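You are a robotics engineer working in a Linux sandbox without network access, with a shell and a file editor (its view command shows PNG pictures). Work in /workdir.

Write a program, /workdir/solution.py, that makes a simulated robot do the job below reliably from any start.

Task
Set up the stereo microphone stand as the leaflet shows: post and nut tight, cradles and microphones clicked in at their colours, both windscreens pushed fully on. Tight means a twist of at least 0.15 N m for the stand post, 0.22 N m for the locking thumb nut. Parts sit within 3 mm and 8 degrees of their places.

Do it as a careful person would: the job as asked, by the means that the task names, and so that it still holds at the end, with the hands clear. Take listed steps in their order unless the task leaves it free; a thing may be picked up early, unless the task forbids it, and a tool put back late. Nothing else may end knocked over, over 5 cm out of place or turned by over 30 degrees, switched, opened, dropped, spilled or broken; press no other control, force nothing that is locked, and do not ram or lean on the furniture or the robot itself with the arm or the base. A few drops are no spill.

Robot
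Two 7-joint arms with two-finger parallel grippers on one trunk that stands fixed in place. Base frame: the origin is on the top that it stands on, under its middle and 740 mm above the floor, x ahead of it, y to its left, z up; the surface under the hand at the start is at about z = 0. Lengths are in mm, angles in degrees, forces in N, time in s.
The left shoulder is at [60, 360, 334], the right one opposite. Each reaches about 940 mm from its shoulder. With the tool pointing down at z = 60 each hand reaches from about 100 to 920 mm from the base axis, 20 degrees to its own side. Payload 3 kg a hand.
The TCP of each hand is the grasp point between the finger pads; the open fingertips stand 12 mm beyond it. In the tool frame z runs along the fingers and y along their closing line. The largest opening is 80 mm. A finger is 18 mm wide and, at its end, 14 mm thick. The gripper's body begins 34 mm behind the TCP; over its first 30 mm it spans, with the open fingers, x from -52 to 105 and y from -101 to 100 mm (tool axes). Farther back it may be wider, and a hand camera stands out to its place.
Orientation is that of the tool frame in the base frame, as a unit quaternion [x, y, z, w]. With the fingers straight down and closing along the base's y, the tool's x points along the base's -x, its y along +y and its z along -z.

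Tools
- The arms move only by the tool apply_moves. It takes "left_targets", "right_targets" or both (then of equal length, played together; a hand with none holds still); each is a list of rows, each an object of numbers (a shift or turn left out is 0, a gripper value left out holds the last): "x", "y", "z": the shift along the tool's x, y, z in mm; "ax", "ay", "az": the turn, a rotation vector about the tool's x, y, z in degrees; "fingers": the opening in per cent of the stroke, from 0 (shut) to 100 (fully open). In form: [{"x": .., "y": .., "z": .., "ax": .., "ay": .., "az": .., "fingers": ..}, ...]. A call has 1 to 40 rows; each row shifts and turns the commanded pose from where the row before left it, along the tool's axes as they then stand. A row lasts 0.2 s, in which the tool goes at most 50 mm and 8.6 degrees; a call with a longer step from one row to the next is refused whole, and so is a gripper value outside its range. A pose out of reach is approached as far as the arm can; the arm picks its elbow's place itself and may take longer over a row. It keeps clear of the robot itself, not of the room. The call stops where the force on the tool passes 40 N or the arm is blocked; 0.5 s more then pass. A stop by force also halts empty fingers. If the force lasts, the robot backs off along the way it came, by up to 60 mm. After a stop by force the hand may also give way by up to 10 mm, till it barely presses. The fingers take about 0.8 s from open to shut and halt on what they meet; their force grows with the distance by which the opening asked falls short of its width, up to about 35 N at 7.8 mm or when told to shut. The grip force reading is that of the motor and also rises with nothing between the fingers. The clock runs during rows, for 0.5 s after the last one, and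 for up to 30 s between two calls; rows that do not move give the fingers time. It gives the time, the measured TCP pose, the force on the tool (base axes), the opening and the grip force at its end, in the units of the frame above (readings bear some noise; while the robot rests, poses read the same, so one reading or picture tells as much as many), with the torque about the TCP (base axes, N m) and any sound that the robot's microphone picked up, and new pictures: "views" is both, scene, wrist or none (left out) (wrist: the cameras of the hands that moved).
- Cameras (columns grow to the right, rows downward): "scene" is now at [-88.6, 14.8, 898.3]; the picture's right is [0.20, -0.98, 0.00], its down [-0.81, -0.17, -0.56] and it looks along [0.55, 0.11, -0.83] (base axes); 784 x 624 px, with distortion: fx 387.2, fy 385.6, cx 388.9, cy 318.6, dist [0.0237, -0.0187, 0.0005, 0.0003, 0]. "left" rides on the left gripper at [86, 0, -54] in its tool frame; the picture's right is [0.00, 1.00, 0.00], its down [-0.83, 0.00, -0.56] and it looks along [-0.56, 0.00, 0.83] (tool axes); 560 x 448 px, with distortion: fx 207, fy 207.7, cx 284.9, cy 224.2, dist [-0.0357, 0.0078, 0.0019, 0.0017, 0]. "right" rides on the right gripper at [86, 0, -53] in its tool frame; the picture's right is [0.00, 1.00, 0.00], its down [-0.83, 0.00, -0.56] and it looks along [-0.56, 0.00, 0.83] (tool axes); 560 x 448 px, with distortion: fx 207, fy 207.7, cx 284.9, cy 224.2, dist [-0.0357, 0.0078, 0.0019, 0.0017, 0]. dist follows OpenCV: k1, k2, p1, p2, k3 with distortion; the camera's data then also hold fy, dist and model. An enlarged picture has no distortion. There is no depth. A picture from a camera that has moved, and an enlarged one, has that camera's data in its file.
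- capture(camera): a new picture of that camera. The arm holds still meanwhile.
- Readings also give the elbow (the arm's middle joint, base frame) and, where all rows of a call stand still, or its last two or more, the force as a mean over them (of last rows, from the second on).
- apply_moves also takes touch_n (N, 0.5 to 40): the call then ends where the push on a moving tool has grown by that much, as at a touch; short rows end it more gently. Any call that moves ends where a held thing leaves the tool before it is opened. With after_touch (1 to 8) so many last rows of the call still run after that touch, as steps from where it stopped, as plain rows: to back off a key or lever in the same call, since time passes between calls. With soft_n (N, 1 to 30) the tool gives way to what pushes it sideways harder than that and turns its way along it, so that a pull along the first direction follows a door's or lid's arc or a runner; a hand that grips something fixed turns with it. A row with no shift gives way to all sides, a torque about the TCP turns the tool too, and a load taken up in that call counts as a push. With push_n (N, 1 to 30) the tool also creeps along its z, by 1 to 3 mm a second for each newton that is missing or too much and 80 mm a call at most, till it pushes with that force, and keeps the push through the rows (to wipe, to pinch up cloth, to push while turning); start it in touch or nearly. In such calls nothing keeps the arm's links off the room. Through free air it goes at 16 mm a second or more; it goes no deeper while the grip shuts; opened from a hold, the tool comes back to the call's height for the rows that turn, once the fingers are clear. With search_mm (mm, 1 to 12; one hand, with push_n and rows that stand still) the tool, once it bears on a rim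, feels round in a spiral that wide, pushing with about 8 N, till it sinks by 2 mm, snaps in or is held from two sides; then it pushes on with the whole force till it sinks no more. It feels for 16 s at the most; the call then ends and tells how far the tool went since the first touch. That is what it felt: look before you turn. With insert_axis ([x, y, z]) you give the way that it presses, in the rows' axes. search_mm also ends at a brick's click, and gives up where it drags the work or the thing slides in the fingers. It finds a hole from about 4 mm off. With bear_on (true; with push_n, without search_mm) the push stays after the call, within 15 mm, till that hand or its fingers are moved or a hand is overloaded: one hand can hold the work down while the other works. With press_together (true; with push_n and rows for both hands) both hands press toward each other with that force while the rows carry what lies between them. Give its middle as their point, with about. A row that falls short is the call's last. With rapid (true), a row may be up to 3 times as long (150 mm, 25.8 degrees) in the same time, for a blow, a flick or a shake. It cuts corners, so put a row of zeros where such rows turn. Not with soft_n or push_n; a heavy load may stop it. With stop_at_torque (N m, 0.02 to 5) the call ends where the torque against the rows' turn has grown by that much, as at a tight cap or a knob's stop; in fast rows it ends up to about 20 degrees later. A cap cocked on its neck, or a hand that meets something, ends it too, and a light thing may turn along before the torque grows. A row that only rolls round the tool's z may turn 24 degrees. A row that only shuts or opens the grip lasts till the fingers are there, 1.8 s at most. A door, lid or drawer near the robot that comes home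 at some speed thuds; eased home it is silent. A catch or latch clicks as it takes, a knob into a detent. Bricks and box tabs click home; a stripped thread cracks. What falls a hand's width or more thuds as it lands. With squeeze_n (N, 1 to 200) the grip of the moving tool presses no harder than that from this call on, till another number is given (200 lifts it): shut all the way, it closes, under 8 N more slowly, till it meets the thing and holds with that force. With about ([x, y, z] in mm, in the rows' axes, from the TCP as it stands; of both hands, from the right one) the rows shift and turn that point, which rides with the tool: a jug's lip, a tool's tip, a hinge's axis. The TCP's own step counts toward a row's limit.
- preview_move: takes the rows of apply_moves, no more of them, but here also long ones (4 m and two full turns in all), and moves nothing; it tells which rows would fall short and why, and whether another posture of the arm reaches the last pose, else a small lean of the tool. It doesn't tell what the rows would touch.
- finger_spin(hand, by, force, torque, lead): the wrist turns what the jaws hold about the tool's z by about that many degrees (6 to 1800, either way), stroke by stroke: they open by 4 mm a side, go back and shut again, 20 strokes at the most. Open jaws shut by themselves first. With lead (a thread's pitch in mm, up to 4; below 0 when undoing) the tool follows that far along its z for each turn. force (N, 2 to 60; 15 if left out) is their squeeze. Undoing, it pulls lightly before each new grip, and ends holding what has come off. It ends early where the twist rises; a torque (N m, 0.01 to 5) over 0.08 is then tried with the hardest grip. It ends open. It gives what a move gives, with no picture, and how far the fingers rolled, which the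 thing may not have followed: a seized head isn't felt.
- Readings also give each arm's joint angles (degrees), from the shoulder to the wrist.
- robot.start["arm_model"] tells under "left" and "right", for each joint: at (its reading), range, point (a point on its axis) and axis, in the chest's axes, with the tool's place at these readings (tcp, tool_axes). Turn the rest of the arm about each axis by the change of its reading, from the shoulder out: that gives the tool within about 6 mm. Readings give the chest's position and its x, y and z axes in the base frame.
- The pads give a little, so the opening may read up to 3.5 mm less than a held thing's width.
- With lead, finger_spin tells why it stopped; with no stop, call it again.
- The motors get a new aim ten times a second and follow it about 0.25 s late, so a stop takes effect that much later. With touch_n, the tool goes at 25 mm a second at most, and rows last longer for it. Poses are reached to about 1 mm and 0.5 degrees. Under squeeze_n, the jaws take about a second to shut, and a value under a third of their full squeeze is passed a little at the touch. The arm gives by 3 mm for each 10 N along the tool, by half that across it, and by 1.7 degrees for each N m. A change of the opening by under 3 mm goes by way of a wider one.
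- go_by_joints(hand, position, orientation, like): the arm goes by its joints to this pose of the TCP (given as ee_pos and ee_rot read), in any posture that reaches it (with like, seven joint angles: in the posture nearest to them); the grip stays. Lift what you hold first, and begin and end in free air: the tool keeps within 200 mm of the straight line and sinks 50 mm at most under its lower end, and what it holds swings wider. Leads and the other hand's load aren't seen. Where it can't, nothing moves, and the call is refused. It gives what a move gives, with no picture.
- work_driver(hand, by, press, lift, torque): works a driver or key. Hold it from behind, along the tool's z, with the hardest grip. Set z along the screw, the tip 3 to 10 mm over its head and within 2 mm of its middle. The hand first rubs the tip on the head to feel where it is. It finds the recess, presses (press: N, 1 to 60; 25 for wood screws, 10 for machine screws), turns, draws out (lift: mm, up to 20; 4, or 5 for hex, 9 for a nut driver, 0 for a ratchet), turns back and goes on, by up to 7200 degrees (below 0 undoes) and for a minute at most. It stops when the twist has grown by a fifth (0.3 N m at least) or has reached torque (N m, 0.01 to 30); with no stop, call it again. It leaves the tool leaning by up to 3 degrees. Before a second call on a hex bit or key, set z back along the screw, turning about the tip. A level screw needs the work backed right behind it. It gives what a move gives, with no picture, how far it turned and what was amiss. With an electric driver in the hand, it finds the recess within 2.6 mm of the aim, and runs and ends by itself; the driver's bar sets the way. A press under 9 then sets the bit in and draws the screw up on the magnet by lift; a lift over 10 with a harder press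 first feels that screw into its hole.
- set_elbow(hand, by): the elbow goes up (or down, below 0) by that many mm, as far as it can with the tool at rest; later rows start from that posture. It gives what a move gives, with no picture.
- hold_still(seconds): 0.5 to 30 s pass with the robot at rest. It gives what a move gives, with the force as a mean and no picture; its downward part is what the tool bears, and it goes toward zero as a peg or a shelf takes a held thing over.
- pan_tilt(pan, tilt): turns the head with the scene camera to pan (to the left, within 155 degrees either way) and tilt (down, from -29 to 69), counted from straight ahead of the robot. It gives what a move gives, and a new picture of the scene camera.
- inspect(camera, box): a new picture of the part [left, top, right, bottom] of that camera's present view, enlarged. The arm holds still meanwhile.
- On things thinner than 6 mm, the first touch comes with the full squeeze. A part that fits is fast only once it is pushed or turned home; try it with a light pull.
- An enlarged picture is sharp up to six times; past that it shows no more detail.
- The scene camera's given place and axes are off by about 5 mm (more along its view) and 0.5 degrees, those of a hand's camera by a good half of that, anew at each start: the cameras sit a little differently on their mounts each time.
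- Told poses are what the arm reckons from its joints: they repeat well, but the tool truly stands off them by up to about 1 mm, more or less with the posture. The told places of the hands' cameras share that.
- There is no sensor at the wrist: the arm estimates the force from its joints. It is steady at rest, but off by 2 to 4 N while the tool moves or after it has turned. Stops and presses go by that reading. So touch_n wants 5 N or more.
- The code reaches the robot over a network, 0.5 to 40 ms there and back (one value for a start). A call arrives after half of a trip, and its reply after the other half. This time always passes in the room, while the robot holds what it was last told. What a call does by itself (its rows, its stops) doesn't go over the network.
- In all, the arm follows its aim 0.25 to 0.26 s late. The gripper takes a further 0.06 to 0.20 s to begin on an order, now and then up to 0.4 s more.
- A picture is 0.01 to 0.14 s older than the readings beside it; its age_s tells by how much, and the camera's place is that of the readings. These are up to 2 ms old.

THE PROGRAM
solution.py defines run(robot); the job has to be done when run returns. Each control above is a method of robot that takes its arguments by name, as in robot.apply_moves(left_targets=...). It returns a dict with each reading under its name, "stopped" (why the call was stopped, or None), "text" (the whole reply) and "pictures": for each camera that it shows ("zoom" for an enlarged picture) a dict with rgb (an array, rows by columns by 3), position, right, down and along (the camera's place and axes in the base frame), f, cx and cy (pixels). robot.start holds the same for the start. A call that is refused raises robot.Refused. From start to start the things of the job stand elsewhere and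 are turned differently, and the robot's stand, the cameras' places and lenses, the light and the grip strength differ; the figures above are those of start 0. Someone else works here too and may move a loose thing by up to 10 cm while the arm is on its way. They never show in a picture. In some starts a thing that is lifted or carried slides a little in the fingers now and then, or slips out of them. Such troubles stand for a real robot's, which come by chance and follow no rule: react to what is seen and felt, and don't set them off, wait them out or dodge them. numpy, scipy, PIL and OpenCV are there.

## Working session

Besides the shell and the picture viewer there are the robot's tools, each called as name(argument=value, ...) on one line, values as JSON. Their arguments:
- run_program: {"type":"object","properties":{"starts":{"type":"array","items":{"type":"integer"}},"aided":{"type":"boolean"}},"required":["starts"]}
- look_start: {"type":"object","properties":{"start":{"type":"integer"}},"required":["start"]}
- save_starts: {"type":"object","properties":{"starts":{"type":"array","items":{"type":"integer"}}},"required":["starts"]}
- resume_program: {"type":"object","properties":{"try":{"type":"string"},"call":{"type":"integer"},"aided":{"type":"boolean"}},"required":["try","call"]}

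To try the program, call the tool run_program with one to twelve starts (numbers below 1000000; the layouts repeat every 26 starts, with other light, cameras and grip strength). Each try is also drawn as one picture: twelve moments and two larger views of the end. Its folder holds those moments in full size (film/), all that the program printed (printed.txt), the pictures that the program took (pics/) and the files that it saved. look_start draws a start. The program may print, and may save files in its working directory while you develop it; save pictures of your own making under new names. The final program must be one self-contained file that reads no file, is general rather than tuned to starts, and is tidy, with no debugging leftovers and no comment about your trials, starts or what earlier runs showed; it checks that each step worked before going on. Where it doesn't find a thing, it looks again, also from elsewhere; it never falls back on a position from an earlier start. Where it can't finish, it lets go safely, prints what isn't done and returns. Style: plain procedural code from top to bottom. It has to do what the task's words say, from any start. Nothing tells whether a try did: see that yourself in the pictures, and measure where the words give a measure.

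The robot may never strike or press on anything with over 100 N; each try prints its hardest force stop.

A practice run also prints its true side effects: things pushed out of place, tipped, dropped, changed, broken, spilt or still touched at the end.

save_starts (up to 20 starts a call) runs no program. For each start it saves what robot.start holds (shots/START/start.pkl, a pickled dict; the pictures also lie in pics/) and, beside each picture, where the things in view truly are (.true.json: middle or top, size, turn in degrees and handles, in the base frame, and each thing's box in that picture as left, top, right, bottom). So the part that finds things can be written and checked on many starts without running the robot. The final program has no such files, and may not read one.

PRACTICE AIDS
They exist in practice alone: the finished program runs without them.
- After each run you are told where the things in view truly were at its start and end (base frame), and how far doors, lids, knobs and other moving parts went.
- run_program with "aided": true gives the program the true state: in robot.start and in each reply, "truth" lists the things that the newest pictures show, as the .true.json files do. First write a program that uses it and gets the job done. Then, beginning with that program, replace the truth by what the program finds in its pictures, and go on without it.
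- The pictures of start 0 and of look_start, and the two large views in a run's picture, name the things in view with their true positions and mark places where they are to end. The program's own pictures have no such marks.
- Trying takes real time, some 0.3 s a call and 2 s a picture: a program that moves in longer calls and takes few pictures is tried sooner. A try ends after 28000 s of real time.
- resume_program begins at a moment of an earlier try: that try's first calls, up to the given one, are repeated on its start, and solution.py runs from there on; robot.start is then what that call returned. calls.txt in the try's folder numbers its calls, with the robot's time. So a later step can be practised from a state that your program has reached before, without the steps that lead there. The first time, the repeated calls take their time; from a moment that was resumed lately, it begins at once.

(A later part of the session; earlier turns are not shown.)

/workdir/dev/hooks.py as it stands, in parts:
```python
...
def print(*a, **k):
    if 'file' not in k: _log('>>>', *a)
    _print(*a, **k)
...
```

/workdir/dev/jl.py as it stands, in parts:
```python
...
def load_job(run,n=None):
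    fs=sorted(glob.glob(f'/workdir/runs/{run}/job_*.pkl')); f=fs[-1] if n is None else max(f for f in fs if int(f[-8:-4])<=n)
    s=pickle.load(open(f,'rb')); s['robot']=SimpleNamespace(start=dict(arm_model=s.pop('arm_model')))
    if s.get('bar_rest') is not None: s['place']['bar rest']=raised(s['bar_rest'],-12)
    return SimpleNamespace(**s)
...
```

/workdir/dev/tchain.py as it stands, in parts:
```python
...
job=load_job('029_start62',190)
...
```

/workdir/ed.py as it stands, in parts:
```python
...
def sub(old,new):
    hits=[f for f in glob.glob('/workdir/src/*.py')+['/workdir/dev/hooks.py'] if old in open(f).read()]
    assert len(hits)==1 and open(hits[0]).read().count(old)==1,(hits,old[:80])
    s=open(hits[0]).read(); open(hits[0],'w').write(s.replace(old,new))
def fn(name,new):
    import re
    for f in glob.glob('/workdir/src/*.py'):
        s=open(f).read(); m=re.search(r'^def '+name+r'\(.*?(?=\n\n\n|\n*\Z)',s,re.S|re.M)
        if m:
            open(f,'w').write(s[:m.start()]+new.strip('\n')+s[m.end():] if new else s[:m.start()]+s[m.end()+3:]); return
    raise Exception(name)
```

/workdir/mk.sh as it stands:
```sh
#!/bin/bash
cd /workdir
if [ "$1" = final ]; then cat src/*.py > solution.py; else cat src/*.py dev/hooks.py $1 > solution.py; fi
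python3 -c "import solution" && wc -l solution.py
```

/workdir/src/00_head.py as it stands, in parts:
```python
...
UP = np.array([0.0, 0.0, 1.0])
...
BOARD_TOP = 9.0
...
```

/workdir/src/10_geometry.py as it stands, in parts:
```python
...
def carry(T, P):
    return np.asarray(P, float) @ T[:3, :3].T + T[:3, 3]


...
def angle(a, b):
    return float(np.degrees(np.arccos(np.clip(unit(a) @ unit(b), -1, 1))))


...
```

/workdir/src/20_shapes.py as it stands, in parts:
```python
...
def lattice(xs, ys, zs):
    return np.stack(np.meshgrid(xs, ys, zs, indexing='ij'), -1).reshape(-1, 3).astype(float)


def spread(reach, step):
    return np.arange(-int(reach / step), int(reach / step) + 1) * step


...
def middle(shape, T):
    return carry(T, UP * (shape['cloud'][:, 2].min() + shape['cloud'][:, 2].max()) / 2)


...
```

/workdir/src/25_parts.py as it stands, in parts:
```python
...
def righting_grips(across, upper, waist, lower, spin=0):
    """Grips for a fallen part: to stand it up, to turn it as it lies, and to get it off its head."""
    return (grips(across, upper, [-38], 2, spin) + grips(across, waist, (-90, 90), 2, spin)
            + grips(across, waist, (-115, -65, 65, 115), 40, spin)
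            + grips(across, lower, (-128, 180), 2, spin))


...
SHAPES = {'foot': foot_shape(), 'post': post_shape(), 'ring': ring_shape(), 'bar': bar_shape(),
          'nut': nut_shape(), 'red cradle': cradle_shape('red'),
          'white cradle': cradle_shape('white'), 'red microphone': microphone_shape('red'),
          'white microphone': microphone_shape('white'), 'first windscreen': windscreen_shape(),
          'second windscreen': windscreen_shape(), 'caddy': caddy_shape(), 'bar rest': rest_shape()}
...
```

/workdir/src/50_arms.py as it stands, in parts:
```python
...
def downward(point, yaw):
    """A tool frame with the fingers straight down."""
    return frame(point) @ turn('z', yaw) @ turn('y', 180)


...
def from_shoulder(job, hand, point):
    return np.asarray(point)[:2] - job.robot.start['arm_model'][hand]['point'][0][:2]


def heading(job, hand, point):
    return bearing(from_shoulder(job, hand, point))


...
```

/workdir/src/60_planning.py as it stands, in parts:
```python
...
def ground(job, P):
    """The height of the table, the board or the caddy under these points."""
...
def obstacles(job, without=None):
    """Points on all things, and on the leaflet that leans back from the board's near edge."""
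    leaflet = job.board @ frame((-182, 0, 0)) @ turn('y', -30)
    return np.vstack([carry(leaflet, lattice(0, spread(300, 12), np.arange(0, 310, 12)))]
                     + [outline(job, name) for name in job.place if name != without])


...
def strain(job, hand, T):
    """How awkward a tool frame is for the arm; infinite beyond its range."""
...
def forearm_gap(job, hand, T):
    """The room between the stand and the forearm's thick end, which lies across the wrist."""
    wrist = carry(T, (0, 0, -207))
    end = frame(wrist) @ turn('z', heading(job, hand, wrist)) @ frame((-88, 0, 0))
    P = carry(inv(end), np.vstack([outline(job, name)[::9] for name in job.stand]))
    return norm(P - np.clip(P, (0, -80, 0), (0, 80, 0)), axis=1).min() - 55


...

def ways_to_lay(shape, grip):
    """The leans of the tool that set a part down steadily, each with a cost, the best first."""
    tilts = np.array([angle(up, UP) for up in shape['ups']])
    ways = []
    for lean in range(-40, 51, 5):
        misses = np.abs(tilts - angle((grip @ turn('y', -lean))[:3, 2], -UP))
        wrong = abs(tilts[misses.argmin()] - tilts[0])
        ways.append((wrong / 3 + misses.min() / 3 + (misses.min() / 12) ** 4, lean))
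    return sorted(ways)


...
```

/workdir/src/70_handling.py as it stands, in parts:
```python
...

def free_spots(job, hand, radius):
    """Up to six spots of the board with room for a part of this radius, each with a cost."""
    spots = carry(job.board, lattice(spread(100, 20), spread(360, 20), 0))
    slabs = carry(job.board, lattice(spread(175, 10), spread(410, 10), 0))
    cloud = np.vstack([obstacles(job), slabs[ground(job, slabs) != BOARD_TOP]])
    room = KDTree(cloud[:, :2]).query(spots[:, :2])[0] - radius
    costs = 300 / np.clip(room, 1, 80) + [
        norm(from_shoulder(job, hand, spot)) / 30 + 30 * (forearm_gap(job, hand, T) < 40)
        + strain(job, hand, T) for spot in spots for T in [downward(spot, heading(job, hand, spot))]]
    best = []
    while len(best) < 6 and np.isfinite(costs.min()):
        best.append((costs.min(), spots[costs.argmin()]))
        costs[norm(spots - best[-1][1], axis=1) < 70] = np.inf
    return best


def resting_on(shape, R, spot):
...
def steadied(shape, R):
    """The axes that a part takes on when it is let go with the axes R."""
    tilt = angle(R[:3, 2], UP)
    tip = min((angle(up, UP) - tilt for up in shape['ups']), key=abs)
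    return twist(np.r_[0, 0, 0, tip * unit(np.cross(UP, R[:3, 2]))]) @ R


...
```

```bash
cd /workdir && cat dev/tchain.py; cat dev/mock.py | head -80; cat dev/opt.json
```

```text
exec(open('/workdir/dev/jl.py').read())
job=load_job('029_start62',190)
def travel(job,hand,T,**k): job.aim[hand]=T
def feed(job,hand,T,*a): job.aim[hand]=T
def tool(job,hand): return job.aim[hand]
def let_go(job,hand): job.aim[hand]=raised(job.aim[hand],150)
for name,hand,p in (('nut','left',(600,200,9)),('red cradle','left',(600,200,9)),('post','right',(440,-190,14)),('first windscreen','right',(470,-300,9)),('red microphone','right',(600,200,9))):
  if name=='post': hand='left'
  for up in SHAPES[name]['ups'][1:] or [SIDEWAYS]:
    for yaw in (10,170):
        job=load_job('029_start62',190); 
        if 'wind' in name:
            for k in ('red cradle','white cradle','red microphone','white microphone'): job.place[k]=seat_of(job,k); job.stand.append(k)
        if name in job.stand:
            for k in job.stand[job.stand.index(name):]: job.place.pop(k)
            job.stand=job.stand[:job.stand.index(name)]
        R=turn('z',yaw)@swing(up,UP); job.place[name]=frame(p-np.r_[middle(SHAPES[name],R)[:2],carry(R,SHAPES[name]['cloud'])[:,2].min()])@R
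        o=[]; t0=time.process_time()
        for i in range(4):
            hand=best_hand(job,name,job.place[name])[1]; c,T,op,ac=plan_grip(job,hand,name,job.place[name])
            if T is None: o.append('NONE'); break
            job.readings[hand+'_gripper_width']=ac; job.held[hand]=(name,inv(job.place.pop(name))@T); job.aim[hand]=raised(T,65)
            o.append(f'pick {hand[0]} {c:.0f} lean{angle(T[:3,2],-UP):.0f} r{wrist_angle(job,hand,T):.0f}')
            if seating(job,hand,name,job.held[hand][1],ac,obstacles(job))[1] is not None: o.append('OK'); break
            put_aside(job,hand); T=job.aim[hand]; P=job.place[name]; t=angle(P[:3,2],UP); o.append(f'lay {T[0,3]:.0f},{T[1,3]:.0f} lean{angle(T[:3,2],-UP):.0f} r{wrist_angle(job,hand,T):.0f} tilt{t:.0f}')
            pv=frame(middle(SHAPES[name],P)); want=UP if t<45 else unit(P[:3,2]*(1,1,0)) if t<135 else -UP
            P=pv@swing(P[:3,2],want)@inv(pv)@P; job.place[name]=raised(P,9-carry(P,SHAPES[name]['cloud'])[:,2].min())
        print(name[-6:],up[1:],yaw,'; '.join(o),round(time.process_time()-t0))
# smoke test of the control flow with a kinematic mock robot and random failures
import sys,random,traceback
exec(open('dev/off.py').read())
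st=pickle.load(open('shots/0/start.pkl','rb'))
PF=float(sys.argv[2]) if len(sys.argv)>2 else 0
random.seed(int(sys.argv[1]))
def bad(k=1): return random.random()<PF*k
state=pickle.load(open('runs/023_start0/job_0067.pkl','rb')); state.pop('arm_model')
HOME=dict(state['place']); HOME['post']=frame((393,-90,14))
class Mock:
    class Refused(Exception): pass
    start=st
    def __init__(s): s.r=dict(state['readings']); s.T={h:frame(s.r[h+'_ee_pos'],Rot.from_quat(s.r[h+'_ee_rot']).as_matrix()) for h in SIDE}; s.n=0
    def reply(s,text='',stopped=None):
        s.n+=1
        for h in SIDE:
            s.r[h+'_ee_pos']=s.T[h][:3,3].tolist(); s.r[h+'_ee_rot']=Rot.from_matrix(s.T[h][:3,:3]).as_quat().tolist()
            s.r[h+'_joint angles']=[0,0,random.choice([0,20]),0,0,0,wrist_angle(job,h,s.T[h])]
        return dict(s.r,text=text,stopped=stopped)
    def apply_moves(s,**k):
        fr={f.name:f for f in traceback.extract_stack()}; text=''
        for h in SIDE:
            for r in k.get(h+'_targets',[]):
                v=[r.get(a,0) for a in ('x','y','z','ax','ay','az')]; assert norm(v[:3])<=50 and (norm(v[3:])<=8.6 or norm(v[:5])==0 and abs(v[5])<=24),v
                s.T[h]=s.T[h]@twist(v)
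                if 'fingers' in r:
                    w=r['fingers']*.8
                    if w==0 and 'close_on' in fr:
                        f=sys._getframe()
                        while f.f_code.co_name!='close_on': f=f.f_back
                        w=f.f_locals['across']-1-10*bad()
                    s.r[h+'_gripper_width']=w
            if h+'_targets' in k:
                assert 1<=len(k[h+'_targets'])<=40
                F=[0,0,0]
                if 'lean_on' in fr and 'feel' in fr and 'idle, clips =' not in fr['lean_on'].line: F=[0,0,12]; text='heard: snap' if random.random()<.5 and 'press_home' in fr else ''
                if 'feed' in fr and 'click_cradle' in fr and new_clips(job)<1 and not bad(): text='heard: snap'
                if 'take_off' in fr and 'play(' in fr['take_off'].line and new_clips(job)>0: text='heard: pop'
                if 'ease_along' in fr and bad(.5): F=[0,-6,0]; text='heard: pop' if bad() else ''
                s.r[h+'_contact_force']=F
                if bad(.03):
                    if h in job.held and random.random()<.6: s.r[h+'_gripper_width']=0; return s.reply(stopped='the thing has left the fingers')
                    return s.reply(stopped='force')
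        return s.reply(text)
    def go_by_joints(s,hand,position,orientation,like): s.T[hand]=frame(position,Rot.from_quat(orientation).as_matrix()); return s.reply()
    def finger_spin(s,hand,**k): s.r[hand+'_gripper_width']=45; return s.reply('' if bad() else 'rose to the torque')
    def hold_still(s,**k): return s.reply()
    def inspect(s,camera,box): return dict(s.reply(),pictures=dict(zoom=st['pictures'][camera]))
    def pan_tilt(s,**k): return dict(s.reply(),pictures=dict(scene=st['pictures']['scene']))
def find_near(view,shape,T,reach): return (0 if bad(.5) else .9),T
def polish(views,shape,T): return (0 if bad() else .9),T
def refit(views,shape,T,*a,**k): return T,.9
def find_close_up(views,shape,T,*a):
    n=next(n for n in SHAPES if SHAPES[n] is shape)
    if n in job.stand[1:]: T=seat_of(job,n)
    return raised(T,4*bad(.5)),(0 if bad(.5) else .9)
def find_anywhere(view,shape,up,spots): return [] if bad() else [(.9,HOME[next(n for n in SHAPES if SHAPES[n] is shape)])]
def edge_scores(view,shape,T,shifts,*a): return np.ones(len(shifts))
def colour_scores(view,shape,T,shifts): return np.ones(len(shifts))
def get_ready(job): pass
robot=Mock(); job=new_job(robot)
for k in ('readings','lens','tone','fix','offset','board','aim','mount'): setattr(job,k,state[k])
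job.place=dict(HOME); job.stand=['foot']
new_job=lambda robot: job
run(robot); print('calls',robot.n)
{"dump":1,"limit":6000,"drop":{"post":0.5,"ring":0.3,"bar":0.4,"nut":0.7,"cradle":0.7,"microphone":0.5,"windscreen":0.7},"resume":""}
```

```bash
cd /workdir && cat src/30_fitting.py src/40_finding.py; cat dev/hooks.py
```

```text
# ------------------------------------------------- fitting shapes to pictures

def sample(image, pixels):
    u = pixels.reshape(pixels.shape[0], -1, 2).astype(np.float32)
    out = cv2.remap(image, u, None, cv2.INTER_LINEAR, borderMode=cv2.BORDER_REPLICATE)
    return out.reshape(pixels.shape[:-1] + (-1,))


def smoothed(view, sigma):
    """The picture blurred, with dark tones stretched."""
    key = ('smooth', sigma)
    if key not in view:
        view[key] = cv2.GaussianBlur(np.sqrt(view['rgb'].astype(np.float32) + 4), (0, 0), sigma)
    return view[key]


def edge_field(view, sigma):
    """Each pixel's edge direction, as a doubled angle of length 0 to 1."""
    key = ('field', sigma)
    if key not in view:
        image = smoothed(view, sigma)
        gx = cv2.Sobel(image, cv2.CV_32F, 1, 0, scale=sigma / 8)
        gy = cv2.Sobel(image, cv2.CV_32F, 0, 1, scale=sigma / 8)
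        xx, yy, xy = (gx * gx).sum(2), (gy * gy).sum(2), (gx * gy).sum(2)
        size = xx + yy + 1e-9
        strength = np.sqrt(size) / (np.sqrt(size) + 0.5)
        view[key] = np.dstack([xx - yy, 2 * xy]) * (strength / size)[..., None]
    return view[key]


def pixels_per_mm(view, point):
    return view['f'] / max((point - view['C'][:3, 3]) @ view['C'][:3, 2], 20.0)


def edge_scores(view, shape, T, shifts, step, most=140):
    """How well the picture's edges suit the shape at T, for each shift of it."""
    P, D = edges_seen(view, shape, T, view['C'])
    if len(P) < 12:
        return np.zeros(len(shifts))
    pick = np.linspace(0, len(P) - 1, min(len(P), most)).astype(int)
    P, D = carry(T, P[pick]), D[pick] @ T[:3, :3].T
    t = unit(project(view, P + 0.1 * D) - project(view, P))
    want = np.c_[t[:, 1] ** 2 - t[:, 0] ** 2, -2 * t[:, 0] * t[:, 1]]
    sigma = max(0.5 * step * pixels_per_mm(view, P.mean(0)), 1.0)
    field = edge_field(view, float(1.4 ** round(np.log(sigma) / np.log(1.4))))
    scores = []
    for i in range(0, len(shifts), 2000):
        pixels = project(view, P + shifts[i:i + 2000, None])
        scores.append(((sample(field, pixels) * want).sum(2) * inside(view, pixels, 0)).mean(1))
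    return np.concatenate(scores)


def find_edges(view, shape, T, C, reach):
    """Look across each edge of the shape, within reach mm, for the picture's edge."""
    P, D = edges_seen(view, shape, T, C)
    if len(P) < 6:
        return None
    u = project(view, carry(T, P), C)
    t = unit(project(view, carry(T, P + 0.1 * D), C) - u)
    n = t[:, ::-1] * (1, -1)
    scale = pixels_per_mm(view, carry(T, P).mean(0))
    half = int(np.ceil(2 * max(reach * scale, 2.0)))
    d = np.arange(-half - 2, half + 3) / 2
    across = u[:, None] + d[:, None] * n[:, None]
    image = smoothed(view, 0.9)
    tone = sum(sample(image, across + k * t[:, None]) for k in (-1.5, 0, 1.5)) / 3
    slope = norm(tone[:, 2:] - tone[:, :-2], axis=2)
    mid, d = slope[:, 1:-1], d[2:-2]
    peak = (mid >= slope[:, :-2]) & (mid >= slope[:, 2:])
    k = (peak * mid / (mid + 0.6) * np.exp(-0.7 * (2 * d / half) ** 2)).argmax(1)
    i = np.arange(len(P))
    a, b, c = slope[i, k], slope[i, k + 1], slope[i, k + 2]
    off = d[k] + np.clip(0.25 * (c - a) / np.maximum(2 * b - a - c, 1e-6), -0.5, 0.5)
    weight = peak[i, k] * b ** 2 / (b ** 2 + 0.15 ** 2)
    return dict(P=P, at=u + off[:, None] * n, n=n, weight=weight, scale=scale)


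def adjust(scene, give, reaches):
    """Robust least squares on edges.

    scene(x) lists (view, shape, shape frame, camera frame) for the unknowns x, and
    give is their expected size. Returns x and each entry's share of edges met."""
    give = np.asarray(give, float)
    free = np.flatnonzero(give)
    x = np.zeros(len(give))

    def misses(x, marks):
        return [((project(view, carry(T, m['P']), C) - m['at']) * m['n']).sum(1) / m['scale']
                if m else np.zeros(0) for (view, _, T, C), m in zip(scene(x), marks)]

    for reach in reaches:
        marks = [find_edges(*entry, reach) for entry in scene(x)]
        if not any(marks):
            return x, np.zeros(len(marks))
        weight = np.concatenate([m['weight'] for m in marks if m])
        pixel = np.concatenate([np.full(len(m['P']), 1 / m['scale']) for m in marks if m])
        miss = np.concatenate(misses(x, marks))
        J = np.stack([(np.concatenate(misses(x + 0.01 * e, marks)) - miss) / 0.01
                      for e in np.eye(len(x))[free]], 1)
        step = np.zeros(len(free))
        for width in (0.8, 0.5, 0.3, 0.3):
            tolerance = np.maximum(width * reach, 0.6 * pixel)
            w = weight / (1 + ((miss + J @ step) / tolerance) ** 2) ** 2 / (0.15 + pixel) ** 2
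            step = np.linalg.solve(J.T @ (J * w[:, None]) + np.diag(give[free] ** -2.0),
                                   -J.T @ (w * miss) - x[free] / give[free] ** 2)
        x[free] += step
    met = [(m['weight'] * (np.abs(e) < 0.15 + 0.8 / m['scale'])).mean() if m else 0.0
           for m, e in zip(marks, misses(x, marks))]
    return x, np.array(met)


def refit(views, shape, T, give, reaches, axes=None):
    """Fit T to the views, letting it shift and turn by about `give` in the frame `axes`."""
    axes = frame(middle(shape, T)) if axes is None else axes
    local = inv(axes) @ T
    x, met = adjust(lambda x: [(v, shape, axes @ twist(x) @ local, v['C']) for v in views],
                    give, reaches)
    return axes @ twist(x) @ local, met.min()


# ------------------------------------------------- finding parts in pictures

def board_tone(view, spots):
    """The green of the board as this camera shows it, from spots that mostly lie on it."""
    pixels = project(view, spots)
    tones = sample(smoothed(view, 1.4), pixels[inside(view, pixels)][None])[0] ** 2
    greenness = tones[:, 1] / tones[:, 0]
    return np.median(tones[greenness >= np.percentile(greenness, 65)], axis=0)


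def colour_map(view, colour):
    """How much each pixel has this colour, from 0 to 1."""
    if colour not in view:
        tone = smoothed(view, 1.4) ** 2 / view['board tone'] * np.float32([0.86, 1, 0.93])
        r, g, b = np.moveaxis(np.log(tone), 2, 0)
        not_green = 3 * (r - g + 0.105)
        margins = {'red': [r - g - 0.42, r - b - 0.42],
                   'blue': [b - r - 0.5],
                   'white': [g + 0.2, not_green, 0.25 - np.abs(r - b)],
                   'dark': [-0.12 - g, not_green, 0.3 - np.abs(r - b)],
                   'grey': [0.25 - g, not_green, 0.4 - np.abs(r - b)],
                   'metal': [not_green, 0.5 - np.abs(r - b)],
                   'wood': [r - b - 0.3, 0.42 - (r - g)],
                   'green': [-not_green, g - b + 0.1, g + 0.7]}[colour]
        view[colour] = np.clip(0.5 + np.min(margins, axis=0) / 0.2, 0, 1)
    return view[colour]


def colour_scores(view, shape, T, shifts):
    """How well the picture's colours suit the shape at T, for each shift of it."""
    if view['board tone'] is None:
        return np.ones(len(shifts))
    scores = []
    for colour, P in shape['skin']:
        P = P[visible(view, shape, T, P, view['C'])]
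        if len(P):
            pixels = project(view, carry(T, P) + shifts[:, None])
            scores.append(sample(colour_map(view, colour), pixels).mean((1, 2)))
    return np.min(scores, axis=0) if scores else np.zeros(len(shifts))


def match(view, shape, frames, shifts, step):
    """The score and the frame that suit the picture best, of these frames and shifts."""
    best = (0.0, frames[0])
    for T in frames:
        colours = colour_scores(view, shape, T, shifts)
        keep = colours > 0.25
        if keep.any():
            scores = np.sqrt(colours[keep]) * edge_scores(view, shape, T, shifts[keep], step)
            if scores.max() > best[0]:
                best = (scores.max(), frame(shifts[keep][scores.argmax()]) @ T)
    return best


def yaw_step(shape):
    return np.degrees(5 / np.ptp(shape['cloud'], axis=0).max())


def spun(shape, T, pivot, reach):
    """T turned about the vertical in steps, as far as that changes its looks."""
    if abs(T[2, 2]) > 0.99:
        reach = min(reach, shape['period'] / 2)
    return [frame(pivot) @ turn('z', yaw) @ frame(-pivot) @ T
            for yaw in spread(reach, max(yaw_step(shape), 3.0))]


def share_in_view(view, shape, T):
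    return inside(view, project(view, carry(T, shape['points']))).mean()


def share_unscreened(view, shape, T):
    """How much of the shape's edges is behind nothing else that is known."""
    seen, whole = (len(edges_seen(v, shape, T, v['C'])[0]) for v in (view, dict(view, screens=[])))
    return seen / max(whole, 1)


def telltale_score(views, shape, T):
    """How plainly the shape's telltale is there (up to 0.5) or is missing (down to -0.5)."""
    views = [view for view in views if angle(view['C'][:3, 3] - T[:3, 3], T[:3, 2]) > 105]
    if not views:
        return 0.0
    return refit(views, shape['telltale'], T, (1, 1, 1, 0, 0, 0), (1.5, 1, 0.7), T)[1] - 0.5


def polish(views, shape, T):
    """Fit a loose part closely; gives how sure the fit is, from 0 to 1, and the frame."""
    afar = norm(views[0]['C'][:3, 3] - T[:3, 3]) > 600
    give = (5, 5, 0.2, 0.3, 0.3, 5) if afar else (5, 5, 4, 3, 3, 5)
    T, met = refit(views, shape, T, give, (3, 2, 1.5, 1, 0.7))
    if 'over' in shape:
        over, over_met = refit(views, shape, T @ shape['over'], give, (3, 2, 1.5, 1, 0.7))
        if telltale_score(views, shape, over) > telltale_score(views, shape, T):
            T, met = over, over_met
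    colours = max(colour_scores(view, shape, T, np.zeros((1, 3)))[0] for view in views)
    plain = max(share_unscreened(view, shape, T) for view in views)
    return met * min(1.0, 2 * colours) * min(1.0, 0.3 + plain), T


def find_near(view, shape, T, reach):
    """Find a loose part that lies within some mm of T."""
    shifts = lattice(spread(reach, 2), spread(reach, 2), 0)
    _, T = match(view, shape, spun(shape, T, middle(shape, T), reach), shifts, 2)
    return polish([view], shape, T)


def find_anywhere(view, shape, up, spots):
    """The likeliest finds of a part that lies on one of the spots with this direction up."""
    colour, patch = shape['skin'][0]
    rest = swing(up, UP) @ frame(-patch.mean(0))
    spots = spots - UP * carry(rest, shape['cloud'])[:, 2].min()
    pixels = project(view, spots)
    spots, pixels = spots[inside(view, pixels)], pixels[inside(view, pixels)].astype(int)
    near = cv2.dilate(colour_map(view, colour), np.ones((15, 15), np.uint8))
    spots = spots[near[pixels[:, 1], pixels[:, 0]] > 0.6]
    tiles = (spots[:, :2] // 90) @ (1, 1000)
    finds = []
    for tile in np.unique(tiles):
        group = spots[tiles == tile]
        centre = group.mean(0)
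        frames = spun(shape, frame(centre) @ rest, centre, 180)
        finds.append(match(view, shape, frames, group - centre, 3))
    finds.sort(key=lambda find: -find[0])
    frames = [T for score, T in finds if score > 0.1 and share_in_view(view, shape, T) > 0.8]
    return [find_near(view, shape, T, 8) for T in frames[:4]]


def find_slab(view, colour, area, reach, half, yaws):
    """The frame, within reach of `area`, at which a rectangle holds the most of this colour."""
    xs, ys, near = spread(reach[0], 4), spread(reach[1], 4), spread(norm(half) + 20, 4)
    spots = lattice(xs, ys, 0)
    pixels = project(view, carry(area, spots)).reshape(len(xs), len(ys), 2)
    shade = sample(colour_map(view, colour), pixels)[..., 0]
    finds = []
    for yaw in yaws:
        beyond = (np.abs(carry(turn('z', -yaw), lattice(near, near, 0))[:, :2]) - half).max(1)
        stencil = np.float32(2 * (beyond < 0) - (beyond < 12)).reshape(len(near), -1)
        scores = cv2.filter2D(shade, -1, stencil, borderType=cv2.BORDER_CONSTANT)
        finds.append((scores.max(), area @ frame(spots[scores.argmax()]) @ turn('z', yaw)))
    return max(finds, key=lambda find: find[0])[1]




# ======== DEV HOOKS
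import time as _time, pickle as _pickle, json as _json, os as _os, traceback as _tb
np.set_printoptions(suppress=True, linewidth=200, precision=2)
_D = dict(n=0, clock=0.0, truth={}, pic=0, t0=_time.time(), job=None)
_OPT = _json.load(open('/workdir/dev/opt.json'))
def _log(*a):
    with open('log.txt', 'a') as f: print(f"[{_D['n']} {_D['clock']:.0f}s]", *a, file=f)
def _p(T):
    if T is None: return 'None'
    return f"{T[:3,3].round(1)} z{T[:3,2].round(2)} xb{bearing(T[:3,0]):.1f}"
def _name(shape):
    return next((n for n, s in SHAPES.items() if s is shape), '?')
def _draw(tag, views, shape, T, T0=None):
    ims = []
    for v in views:
        im = v['rgb'][:, :, ::-1].copy()
        for X, col in ((T0, (0, 0, 255)), (T, (0, 255, 0))):
            if X is not None:
                P, _ = edges_seen(v, shape, X, v['C'])
                for q in project(v, carry(X, P)):
                    cv2.circle(im, tuple(np.round(q * 16).astype(int).tolist()), 16, col, -1, cv2.LINE_AA, 4)
        ims.append(im)
    H = max(i.shape[0] for i in ims)
    cv2.imwrite(f"fit_{_D['n']:04d}_{tag.replace(' ', '_')}.jpg", np.hstack([np.pad(i, ((0, H - i.shape[0]), (0, 0), (0, 0))) for i in ims]), [1, 90])
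def _wrap(name, after=None, before=None):
    f = globals()[name]
    def g(*a, **k):
        s = before(*a, **k) if before else None
        t = _time.process_time()
        r = f(*a, **k)
        _D['dt'] = _time.process_time() - t; _D['s'] = s
        try:
            if after: after(r, *a, **k)
        except Exception as e: _log('HOOK', name, repr(e))
        return r
    globals()[name] = g
def _a_call(r, job, control, **k):
    assert _time.time() - _D['t0'] < _OPT.get('limit', 5000), 'dev time limit'
    _D['n'] += 1; _D['clock'] = r.get('clock', _D['clock'])
    if r.get('pictures'): _D.setdefault('seen', []).append(r.get('truth') or [])
    extra = [l for l in r['text'].split('\n') if l and not l.startswith(('clock', 'left_', 'right_', 'chest', 'head pan', 'left joints', 'right joints', 'stops so far'))]
    if extra and control not in ('inspect', 'capture', 'pan_tilt'): _log('  !', control, extra)
    with open('trace.txt', 'a') as f:
        for h in SIDE:
            if h + '_targets' in k or k.get('hand') == h:
                R = job.readings
                print(_D['n'], f"{_D['clock']:.1f}", control[:6], h[0], np.array(R[h + '_ee_pos']), f"yaw {yaw_of(tool(job, h)):.1f} lean {angle(tool(job, h)[:3, 2], -UP):.1f}", 'F', np.array(R[h + '_contact_force']), 'w', R[h + '_gripper_width'], R[h + '_grasp_force'], 'j', np.array(R[h + '_joint angles']).round(), 'e', np.array(R[h + '_elbow']).round(), file=f)
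_wrap('call', _a_call)
def _a_near(r, view, shape, T, reach):
    if norm(view['C'][:3, 3] - T[:3, 3]) < 600 or r[0] < 0.65:
        _log('  near', _name(shape), f'{r[0]:.2f}', _p(r[1]), 'moved', (middle(shape, r[1]) - middle(shape, T)).round(1))
        _draw('near ' + _name(shape), [view], shape, r[1])
_wrap('find_near', _a_near)
_wrap('find_anywhere', lambda r, view, shape, up, spots: _D.setdefault('any', []).extend(round(float(s), 2) for s, T in r))
def _a_afresh(r, job, views, name, *a):
    if 'any' in _D: _log('  afresh', name, _p(r), sorted(_D.pop('any', []))[::-1][:5], f"{_D['dt']:.1f}s")
_wrap('look_for', _a_afresh)
def _a_close(r, views, shape, T, axes, reach, give):
    _log('  close', _name(shape), len(views), f'{r[1]:.2f}', _p(r[0]), 'd', untwist(inv(axes) @ r[0] @ inv(T) @ axes).round(1), f"{_D['dt']:.1f}s")
    _draw('close ' + _name(shape), views, shape, r[0])
    if _OPT.get('dump'): _pickle.dump(([{k: x for k, x in v.items() if isinstance(k, str) and k != 'screens'} | dict(screens=[(_name(s) if _name(s) != '?' else s, b) for s, b in v['screens']]) for v in views], _name(shape), T, axes, reach, give), open(f"close_{_D['n']:04d}.pkl", 'wb'))
_wrap('find_close_up', _a_close)
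_wrap('find_bench', lambda r, job: _log('bench', _p(job.board), 'caddy', _p(job.place['caddy']), job.tone))
_wrap('calibrate', lambda r, job, hand: _log('calibrate', hand, r, untwist(job.fix[hand])))
_wrap('get_ready', lambda r, job: _log('ready', job.offset, untwist(job.fix['scene'])))
_wrap('plan_grip', lambda r, job, hand, name, place: _tb.extract_stack()[-3].name == 'pick_up' and _log('  plan', name, hand, f'{r[0]:.1f}', _p(r[1]), r[2:], f"{_D['dt']:.1f}s"))
_wrap('close_on', lambda r, job, hand, T, across: _log('  closed', width(job, hand), untwist(inv(T) @ tool(job, hand)), job.readings[hand + '_contact_force']))
_wrap('feed', lambda r, job, hand, T, start, end, **k: _log('  feed', start, end, f'-> {r:.1f}', _p(T), job.readings[hand + '_contact_force']))
_wrap('lean_on', lambda r, job, hand, T, force: _log('  lean', force, (tool(job, hand) - T)[:3, 3], job.readings[hand + '_contact_force']))
_wrap('ease_along', lambda r, job, hand, T, axis, *a: _log('  eased', f'{r:.1f}', (tool(job, hand) - T)[:3, 3] - r * axis, job.readings[hand + '_contact_force']))
_wrap('misfit', lambda r, job, hand, name: _log('  CONFIRM', name, (inv(seat_of(job, name)) @ job.place[name])[:3, 3]))
_wrap('move_stand', lambda r, job, move: _log('  move_stand', _p(job.place['foot'])))
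def _yaws(job, camera='scene'):
    if 'truth' in job.robot.start:
        seen = list({(t['name'], str(t.get('centre'))): t for l in _D['seen'][-3:] for t in l}.values())
        old = _D.setdefault('old', []); new = [t for t in seen if 'yaw' in t and 'tilt' in t and not any(o['name'] == t['name'] and norm(np.subtract(o['centre'], t['centre'])) < 1.8 and abs(wrap(o['yaw'] - t['yaw'])) < 2.5 for o in old[-60:])]
        _log('  TRUE', ' '.join(f"{t['name'].split()[-1][:4]}{np.array(t['centre']).astype(int).tolist()}/{t['yaw']:.0f}/{t['tilt']}".replace(' ', '') for t in new)); old += new
_wrap('head_views', lambda r, job: _yaws(job))
_wrap('follow_stand', lambda r, job: _log('  STAND MOVED', _p(job.place['foot'])) if norm(_D['s'] - job.place['foot']) > 0 else 0, lambda job: job.place['foot'])
def _b_fit(job, fitting, name):
    _log('=====', name, f"real {_time.time() - _D['t0']:.0f}")
    _pickle.dump({k: v for k, v in vars(job).items() if k != 'robot'} | dict(arm_model=job.robot.start['arm_model'], lens={c: {k: x for k, x in v.items() if isinstance(k, str)} for c, v in job.lens.items()}), open(f"job_{_D['n']:04d}.pkl", 'wb'))
_wrap('fit_part', before=_b_fit)
_print = print
def print(*a, **k):
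    if 'file' not in k: _log('>>>', *a)
    _print(*a, **k)
_run = run
def run(robot):
    if robot.start['clock'] > 0:
        state = _pickle.load(open(_OPT['resume'], 'rb'))
        _D['n'] = int(_OPT['resume'][-8:-4])
        robot.start['arm_model'] = state.pop('arm_model')
        if 'done' not in state: state.update(done=set(state['stand'][1:]), misses={name: [] for name in SHAPES})
        globals()['new_job'] = lambda robot: SimpleNamespace(robot=robot, **state)
        globals()['get_ready'] = lambda job: None
    try:
        _run(robot)
    except Exception:
        _log(_tb.format_exc()); _print('CRASH', _tb.format_exc()[-120:])
    _print('calls', _D['n'], 'clock', _D['clock'], 'real', round(_time.time() - _D['t0']), 'cpu', round(_time.process_time()))
def _true(job, *names):
    r = call(job, 'capture', camera='scene')
    _log('TRUE', [(t['name'], t['centre'], t['yaw'], t['tilt']) for t in r.get('truth', []) if any(n in t['name'] for n in names)])
```

```bash
cd /workdir && cat ed.py && PYTHONPATH=/workdir python3 - <<'E'
from ed import *
sub('''def ways_to_lay(shape, grip):
    """The leans of the tool that set a part down steadily, each with a cost, the best first."""
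    tilts = np.array([angle(up, UP) for up in shape['ups']])
''','''def resting_tilts(shape):
    """The tilts of a part's axis as it stands, lies on its side or stands on its head."""
    return np.array([90 * round(angle(up, UP) / 90) for up in shape['ups']])


def ways_to_lay(shape, grip):
    """The leans of the tool that set a part down steadily, each with a cost, the best first."""
    tilts = resting_tilts(shape)
''')
sub('''    tilt = angle(R[:3, 2], UP)
    tip = min((angle(up, UP) - tilt for up in shape['ups']), key=abs)
''','''    tip = min(resting_tilts(shape) - angle(R[:3, 2], UP), key=abs)
''')
fn('free_spots','''def free_spots(job, hand, radius):
    """Six spots of the board with room for a part of this radius, each with a cost."""
    spots = carry(job.board, lattice(spread(100, 20), spread(360, 20), 0))
    slabs = carry(job.board, lattice(spread(175, 10), spread(410, 10), 0))
    cloud = np.vstack([obstacles(job), slabs[ground(job, slabs) != BOARD_TOP]])
    costs = 300 / np.clip(KDTree(cloud[:, :2]).query(spots[:, :2])[0] - radius, 1, 80)
    for i, spot in enumerate(spots):
        T = downward(spot, heading(job, hand, spot))
        costs[i] += (norm(from_shoulder(job, hand, spot)) / 30 + min(strain(job, hand, T), 1000)
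                     + 30 * (forearm_gap(job, hand, T) < 40))
    best = []
    for _ in range(6):
        best.append((costs.min(), spots[costs.argmin()]))
        costs[norm(spots - best[-1][1], axis=1) < 70] = np.inf
    return best
''')
E
./mk.sh && awk 'length>100{print FILENAME": "FNR}' src/*.py; cat dev/jl.py; (time python3 dev/tchain.py) 2>&1 | tail -40
```

```text
import glob
def sub(old,new):
    hits=[f for f in glob.glob('/workdir/src/*.py')+['/workdir/dev/hooks.py'] if old in open(f).read()]
    assert len(hits)==1 and open(hits[0]).read().count(old)==1,(hits,old[:80])
    s=open(hits[0]).read(); open(hits[0],'w').write(s.replace(old,new))
def fn(name,new):
    import re
    for f in glob.glob('/workdir/src/*.py'):
        s=open(f).read(); m=re.search(r'^def '+name+r'\(.*?(?=\n\n\n|\n*\Z)',s,re.S|re.M)
        if m:
            open(f,'w').write(s[:m.start()]+new.strip('\n')+s[m.end():] if new else s[:m.start()]+s[m.end()+3:]); return
    raise Exception(name)
2046 solution.py
src/25_parts.py: 12
exec(open('/workdir/dev/off.py').read())
def load_job(run,n=None):
    fs=sorted(glob.glob(f'/workdir/runs/{run}/job_*.pkl')); f=fs[-1] if n is None else max(f for f in fs if int(f[-8:-4])<=n)
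    s=pickle.load(open(f,'rb')); s['robot']=SimpleNamespace(start=dict(arm_model=s.pop('arm_model')))
    if s.get('bar_rest') is not None: s['place']['bar rest']=raised(s['bar_rest'],-12)
    return SimpleNamespace(**s)
def jview(job,run,n,cam):
    v=mkview(f'/workdir/runs/{run}/pics/{n:03d}_zoom'); v['C']=frame(job.offset[cam])@v['C']@job.fix[cam]; v['board tone']=job.tone[cam]
    v['screens']=[(SHAPES[k],inv(job.place[k])) for k in job.stand]; return v
def pics(run):
    out=[]
    for f in sorted(glob.glob(f'/workdir/runs/{run}/pics/*_zoom.json'),key=lambda f:int(f.split('/')[-1].split('_')[0])):
        out.append((int(f.split('/')[-1].split('_')[0]),np.array(json.load(open(f))['position'])))
    return out
def pic_of_call(run,n):
    k=sum(1 for l in open(f'/workdir/runs/{run}/calls.txt') if 'inspect' in l and int(l.split()[0])<=n)
    return pics(run)[k-1][0]
def cview(job,run,n,cam): return jview(job,run,pic_of_call(run,n),cam)
def show_search(job,views,name,reach=8):
    for finds in searches(job,views,name,reach):
        finds=sorted(finds,key=lambda f:-f[0])[:2]
        print('   ',' | '.join(f"{s:.2f} {middle(SHAPES[name],T).round().astype(int)} tilt{angle(T[:3,2],UP):.0f} b{bearing(T[:3,2]):.0f}" for s,T in finds))
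nut (0, 0) 10 pick l 62 lean0 r27; lay 572,214 lean0 r-180 tilt90; pick l 38 lean52 r0; lay 415,419 lean35 r-90 tilt3; pick l 1 lean0 r-15; OK 21
nut (0, 0) 170 pick l 38 lean52 r6; lay 415,419 lean35 r-90 tilt3; pick l 1 lean0 r-15; OK 8
nut (0, -1) 10 pick l 68 lean52 r-4; lay 562,217 lean30 r0 tilt98; pick l 38 lean52 r0; lay 415,419 lean35 r-90 tilt3; pick l 1 lean0 r-15; OK 24
nut (0, -1) 170 pick l 68 lean52 r7; lay 562,217 lean30 r0 tilt98; pick l 38 lean52 r0; lay 415,419 lean35 r-90 tilt3; pick l 1 lean0 r-15; OK 23
cradle (0, 0) 10 pick l 63 lean0 r26; lay 511,296 lean0 r-180 tilt90; pick l 40 lean52 r-0; lay 414,416 lean30 r60 tilt8; pick l 0 lean0 r-30; OK 18
cradle (0, 0) 170 pick l 40 lean52 r6; lay 414,416 lean30 r60 tilt8; pick l 0 lean0 r-30; OK 8
cradle (1, 0) 10 pick l 62 lean0 r-63; lay 517,295 lean0 r0 tilt90; pick l 36 lean45 r-0; lay 415,419 lean40 r-90 tilt5; pick l 1 lean0 r-90; OK 16
cradle (1, 0) 170 pick l 62 lean0 r-84; lay 517,295 lean0 r-180 tilt90; pick l 36 lean45 r0; lay 415,419 lean40 r-90 tilt5; pick l 1 lean0 r-90; OK 17
cradle (0.94, 0.34) 10 pick l 42 lean25 r-63; lay 415,418 lean40 r-90 tilt5; pick l 1 lean0 r-90; OK 7
cradle (0.94, 0.34) 170 pick l 33 lean25 r-84; lay 416,419 lean40 r-150 tilt5; pick l 1 lean0 r30; OK 7
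cradle (0, -1) 10 pick l 67 lean52 r27; lay 509,298 lean25 r-30 tilt103; pick l 40 lean52 r-30; lay 414,416 lean30 r60 tilt8; pick l 0 lean0 r-30; OK 21
cradle (0, -1) 170 pick l 67 lean52 r7; lay 509,298 lean25 r-30 tilt103; pick l 40 lean52 r-30; lay 414,416 lean30 r60 tilt8; pick l 0 lean0 r-30; OK 20
post (0, 0) 10 NONE 6
post (0, 0) 170 NONE 6
screen [0. 1.] 10 pick r 36 lean52 r-17; lay 398,-286 lean40 r-91 tilt92; pick r 1 lean0 r-90; OK 2
screen [0. 1.] 170 pick r 35 lean52 r48; lay 398,-286 lean40 r-91 tilt92; pick r 1 lean0 r-90; OK 2
screen (0, -1) 10 pick r 36 lean52 r-17; lay 396,-281 lean30 r0 tilt98; pick r 3 lean0 r-180; OK 2
screen (0, -1) 170 pick r 36 lean52 r48; lay 396,-281 lean30 r0 tilt98; pick r 3 lean0 r-180; OK 2
ophone (0, 0) 10 pick l 6 lean0 r25; OK 2
ophone (0, 0) 170 pick l 5 lean0 r6; OK 1

real	4m21.042s
user	3m32.872s
sys	0m0.064s
```

```bash
cd /workdir && PYTHONPATH=/workdir python3 - <<'E'
from ed import *
sub('''"""Grips for a fallen part: to stand it up, to turn it as it lies, and to get it off its head."""''','''"""Grips for a fallen part: to stand it up, to turn it as it lies, to get it off its head."""''')
E
./mk.sh; cat > /tmp/t.py <<'E'
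exec(open('/workdir/dev/jl.py').read())
job=load_job('029_start62',190)
for k,T in job.place.items(): print(k, middle(SHAPES[k],T).round())
E
python3 /tmp/t.py; cat dev/off.py | head -30; for s in 1 2 3; do (time timeout 500 python3 dev/mock.py $s 0.05) 2>&1 | tail -22 | cut -c1-150 | grep -v "is on"; done
```

```text
2046 solution.py
foot [470.  73.  30.]
caddy [ 482. -146.   21.]
red cradle [520. 324.  28.]
white cradle [485. 412.  28.]
red microphone [ 565. -268.   24.]
white microphone [ 568. -105.   24.]
first windscreen [ 413. -213.   32.]
second windscreen [ 413. -153.   32.]
post [469.  72.  98.]
ring [469.  73. 134.]
bar [470.  72. 149.]
nut [470.  72. 156.]
bar rest [403. 304.  15.]
import glob,pickle,json,time
for f in sorted(glob.glob('/workdir/src/*.py')): exec(compile(open(f).read(),f,'exec'))
np.set_printoptions(suppress=True,linewidth=200,precision=2)
def mkview(p):
    if isinstance(p,str):
        q=json.load(open(p+'.json')); q['rgb']=cv2.imread(p+'.png')[:,:,::-1].copy(); p=q
        if 'dist' in p: p['dist']=np.array(p['dist'])
    return told_view(p)
def draw(v,shape,T,C=None,im=None,col=(0,255,0),k=1):
    C=v['C'] if C is None else C
    if im is None: im=cv2.resize(v['rgb'][:,:,::-1].copy(),None,fx=k,fy=k,interpolation=cv2.INTER_CUBIC)
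    P,D=edges_seen(v,shape,T,C)
    for q in project(v,carry(T,P),C): cv2.circle(im,tuple(np.round(((q+.5)*k-.5)*16).astype(int)),12,col,-1,cv2.LINE_AA,4)
    return im
def sheet(ims,cols,name='m0.png',sc=1):
    ims=[cv2.resize(i,None,fx=sc,fy=sc,interpolation=cv2.INTER_AREA) for i in ims]
    H=max(x.shape[0] for x in ims);W=max(x.shape[1] for x in ims)
    a=[np.pad(x,((0,H-x.shape[0]),(0,W-x.shape[1]),(0,0))) for x in ims]
    while len(a)%cols: a.append(a[0]*0)
    cv2.imwrite('/workdir/'+name,np.vstack([np.hstack(a[i:i+cols]) for i in range(0,len(a),cols)]))
def load_close(f):
    vs,n,T,axes,reach,give=pickle.load(open(f,'rb'))
    for v in vs: v['screens']=[(SHAPES[s] if isinstance(s,str) else s,b) for s,b in v['screens']]
    return vs,SHAPES[n],T,axes,reach,give
Setback: the white cradle sits 4.0 mm off its place.
Setback: the first windscreen is not seen in the fingers.
Setback: the second windscreen cannot be taken the right way round.
Setback: the red microphone is not seen in its place.
Setback: the red cradle is not seen in its place.
Setback: the second windscreen cannot be taken the right way round.
Setback: the second windscreen is not seen in the fingers.
Setback: the right arm was force.
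Setback: the second windscreen cannot be taken the right way round.
Setback: the second windscreen cannot be taken the right way round.
Setback: the second windscreen cannot be taken the right way round.
Not done: second windscreen.
calls 1541

real	4m28.662s
user	4m24.788s
sys	0m0.092s
Setback: the red cradle is not seen in its place.
Setback: the red cradle is not seen in its place.
Setback: the white microphone is not seen in the fingers.
Setback: the fingers did not close on the part alone.
Setback: the white cradle sits 4.0 mm off its place.
The stand is set up.
calls 859

real	3m15.769s
user	3m12.246s
sys	0m0.161s
The stand is set up.
calls 552

real	0m16.575s
user	0m16.183s
sys	0m0.108s
```

```bash
cd /workdir && sed -e 's/^run(robot); print/_f=put_aside\ndef put_aside(job,hand):\n    name,grip=job.held[hand]\n    if name=="second windscreen":\n        print("PA",hand,untwist(grip).round(),width(job,hand),job.stand[5:],{k:middle(SHAPES[k],T).round() for k,T in job.place.items() if "wind" in k or "micro" in k}); pickle.dump({k: v for k, v in vars(job).items() if k != "robot"},open("\/tmp\/pa.pkl","wb"))\n    _f(job,hand)\nrun(robot); print/' dev/mock.py > /tmp/mock2.py; timeout 550 python3 /tmp/mock2.py 1 0.05 2>&1 | cut -c1-420 | grep -v "is on" | head -30
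```

```text
Setback: the fingers did not close on the part alone.
Setback: the white cradle is not seen in its place.
Setback: the white cradle is not seen in its place.
Setback: the white cradle sits 4.0 mm off its place.
Setback: the first windscreen is not seen in the fingers.
PA right [  5.   0.  26.  -0. -90.   0.] 35 ['red cradle', 'red microphone', 'white microphone', 'white cradle'] {'red microphone': array([602.,  67., 180.]), 'white microphone': array([482., 442.,  42.]), 'first windscreen': array([ 402., -290.,   26.])}
PA right [  5.   0.  26.  -0. -90.   0.] 35 ['red cradle', 'red microphone', 'white microphone', 'white cradle'] {'red microphone': array([602.,  67., 180.]), 'white microphone': array([482., 442.,  42.]), 'first windscreen': array([ 402., -290.,   26.])}
PA right [  5.   0.  26.   0. -90.  -0.] 35 ['red cradle', 'red microphone', 'white microphone', 'white cradle'] {'red microphone': array([602.,  67., 180.]), 'white microphone': array([482., 442.,  42.]), 'first windscreen': array([ 402., -290.,   26.])}
PA right [  5.  -0.  26.   0. -90.  -0.] 35 ['red cradle', 'red microphone', 'white microphone', 'white cradle'] {'red microphone': array([602.,  67., 180.]), 'white microphone': array([482., 442.,  42.]), 'first windscreen': array([ 402., -290.,   26.])}
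Setback: the second windscreen cannot be taken the right way round.
Setback: the red microphone is not seen in its place.
Setback: the red cradle is not seen in its place.
PA right [  5.   0.  26.  -0. -90.   0.] 35 ['white microphone', 'white cradle', 'first windscreen', 'red microphone', 'red cradle'] {'white microphone': array([482., 442.,  42.]), 'first windscreen': array([602.,  13., 180.]), 'red microphone': array([487., 373.,  41.])}
PA right [  5.  -0.  26.  -0. -90.   0.] 35 ['white microphone', 'white cradle', 'first windscreen', 'red microphone', 'red cradle'] {'white microphone': array([482., 442.,  42.]), 'first windscreen': array([602.,  13., 180.]), 'red microphone': array([487., 373.,  41.])}
PA right [  5.  -0.  26.  -0. -90.   0.] 35 ['white microphone', 'white cradle', 'first windscreen', 'red microphone', 'red cradle'] {'white microphone': array([482., 442.,  42.]), 'first windscreen': array([602.,  13., 180.]), 'red microphone': array([487., 373.,  41.])}
PA right [  5.  -0.  26.  -0. -90.   0.] 35 ['white microphone', 'white cradle', 'first windscreen', 'red microphone', 'red cradle'] {'white microphone': array([482., 442.,  42.]), 'first windscreen': array([602.,  13., 180.]), 'red microphone': array([487., 373.,  41.])}
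Setback: the second windscreen cannot be taken the right way round.
PA right [  5.  -0.  26.  -0. -90.   0.] 35 ['white microphone', 'white cradle', 'first windscreen', 'red microphone', 'red cradle'] {'white microphone': array([482., 442.,  42.]), 'first windscreen': array([602.,  13., 180.]), 'red microphone': array([487., 373.,  41.])}
PA right [  5.  -0.  26.  -0. -90.   0.] 35 ['white microphone', 'white cradle', 'first windscreen', 'red microphone', 'red cradle'] {'white microphone': array([482., 442.,  42.]), 'first windscreen': array([602.,  13., 180.]), 'red microphone': array([487., 373.,  41.])}
PA right [  5.  -0.  26.  -0. -90.   0.] 35 ['white microphone', 'white cradle', 'first windscreen', 'red microphone', 'red cradle'] {'white microphone': array([482., 442.,  42.]), 'first windscreen': array([602.,  13., 180.]), 'red microphone': array([487., 373.,  41.])}
Setback: the second windscreen is not seen in the fingers.
PA right [  5.   0.  26.  -0. -90.   0.] 35 ['white microphone', 'white cradle', 'first windscreen', 'red microphone', 'red cradle'] {'white microphone': array([482., 442.,  42.]), 'first windscreen': array([602.,  13., 180.]), 'red microphone': array([487., 373.,  41.])}
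PA right [  5.  -0.  26.  -0. -90.   0.] 35 ['white microphone', 'white cradle', 'first windscreen', 'red microphone', 'red cradle'] {'white microphone': array([482., 442.,  42.]), 'first windscreen': array([602.,  13., 180.]), 'red microphone': array([487., 373.,  41.])}
PA right [  5.  -0.  26.  -0. -90.   0.] 35 ['white microphone', 'white cradle', 'first windscreen', 'red microphone', 'red cradle'] {'white microphone': array([482., 442.,  42.]), 'first windscreen': array([602.,  13., 180.]), 'red microphone': array([487., 373.,  41.])}
Setback: the right arm was force.
PA right [  5.  -0.  26.  -0. -90.   0.] 35 ['white microphone', 'white cradle', 'first windscreen', 'red microphone', 'red cradle'] {'white microphone': array([482., 442.,  42.]), 'first windscreen': array([602.,  13., 180.]), 'red microphone': array([487., 373.,  41.])}
PA right [  5.   0.  26.  -0. -90.   0.] 35 ['white microphone', 'white cradle', 'first windscreen', 'red microphone', 'red cradle'] {'white microphone': array([482., 442.,  42.]), 'first windscreen': array([602.,  13., 180.]), 'red microphone': array([487., 373.,  41.])}
PA right [  5.   0.  26.  -0. -90.   0.] 35 ['white microphone', 'white cradle', 'first windscreen', 'red microphone', 'red cradle'] {'white microphone': array([482., 442.,  42.]), 'first windscreen': array([602.,  13., 180.]), 'red microphone': array([487., 373.,  41.])}
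PA right [  5.   0.  26.  -0. -90.   0.] 35 ['white microphone', 'white cradle', 'first windscreen', 'red microphone', 'red cradle'] {'white microphone': array([482., 442.,  42.]), 'first windscreen': array([602.,  13., 180.]), 'red microphone': array([487., 373.,  41.])}
Setback: the second windscreen cannot be taken the right way round.
```

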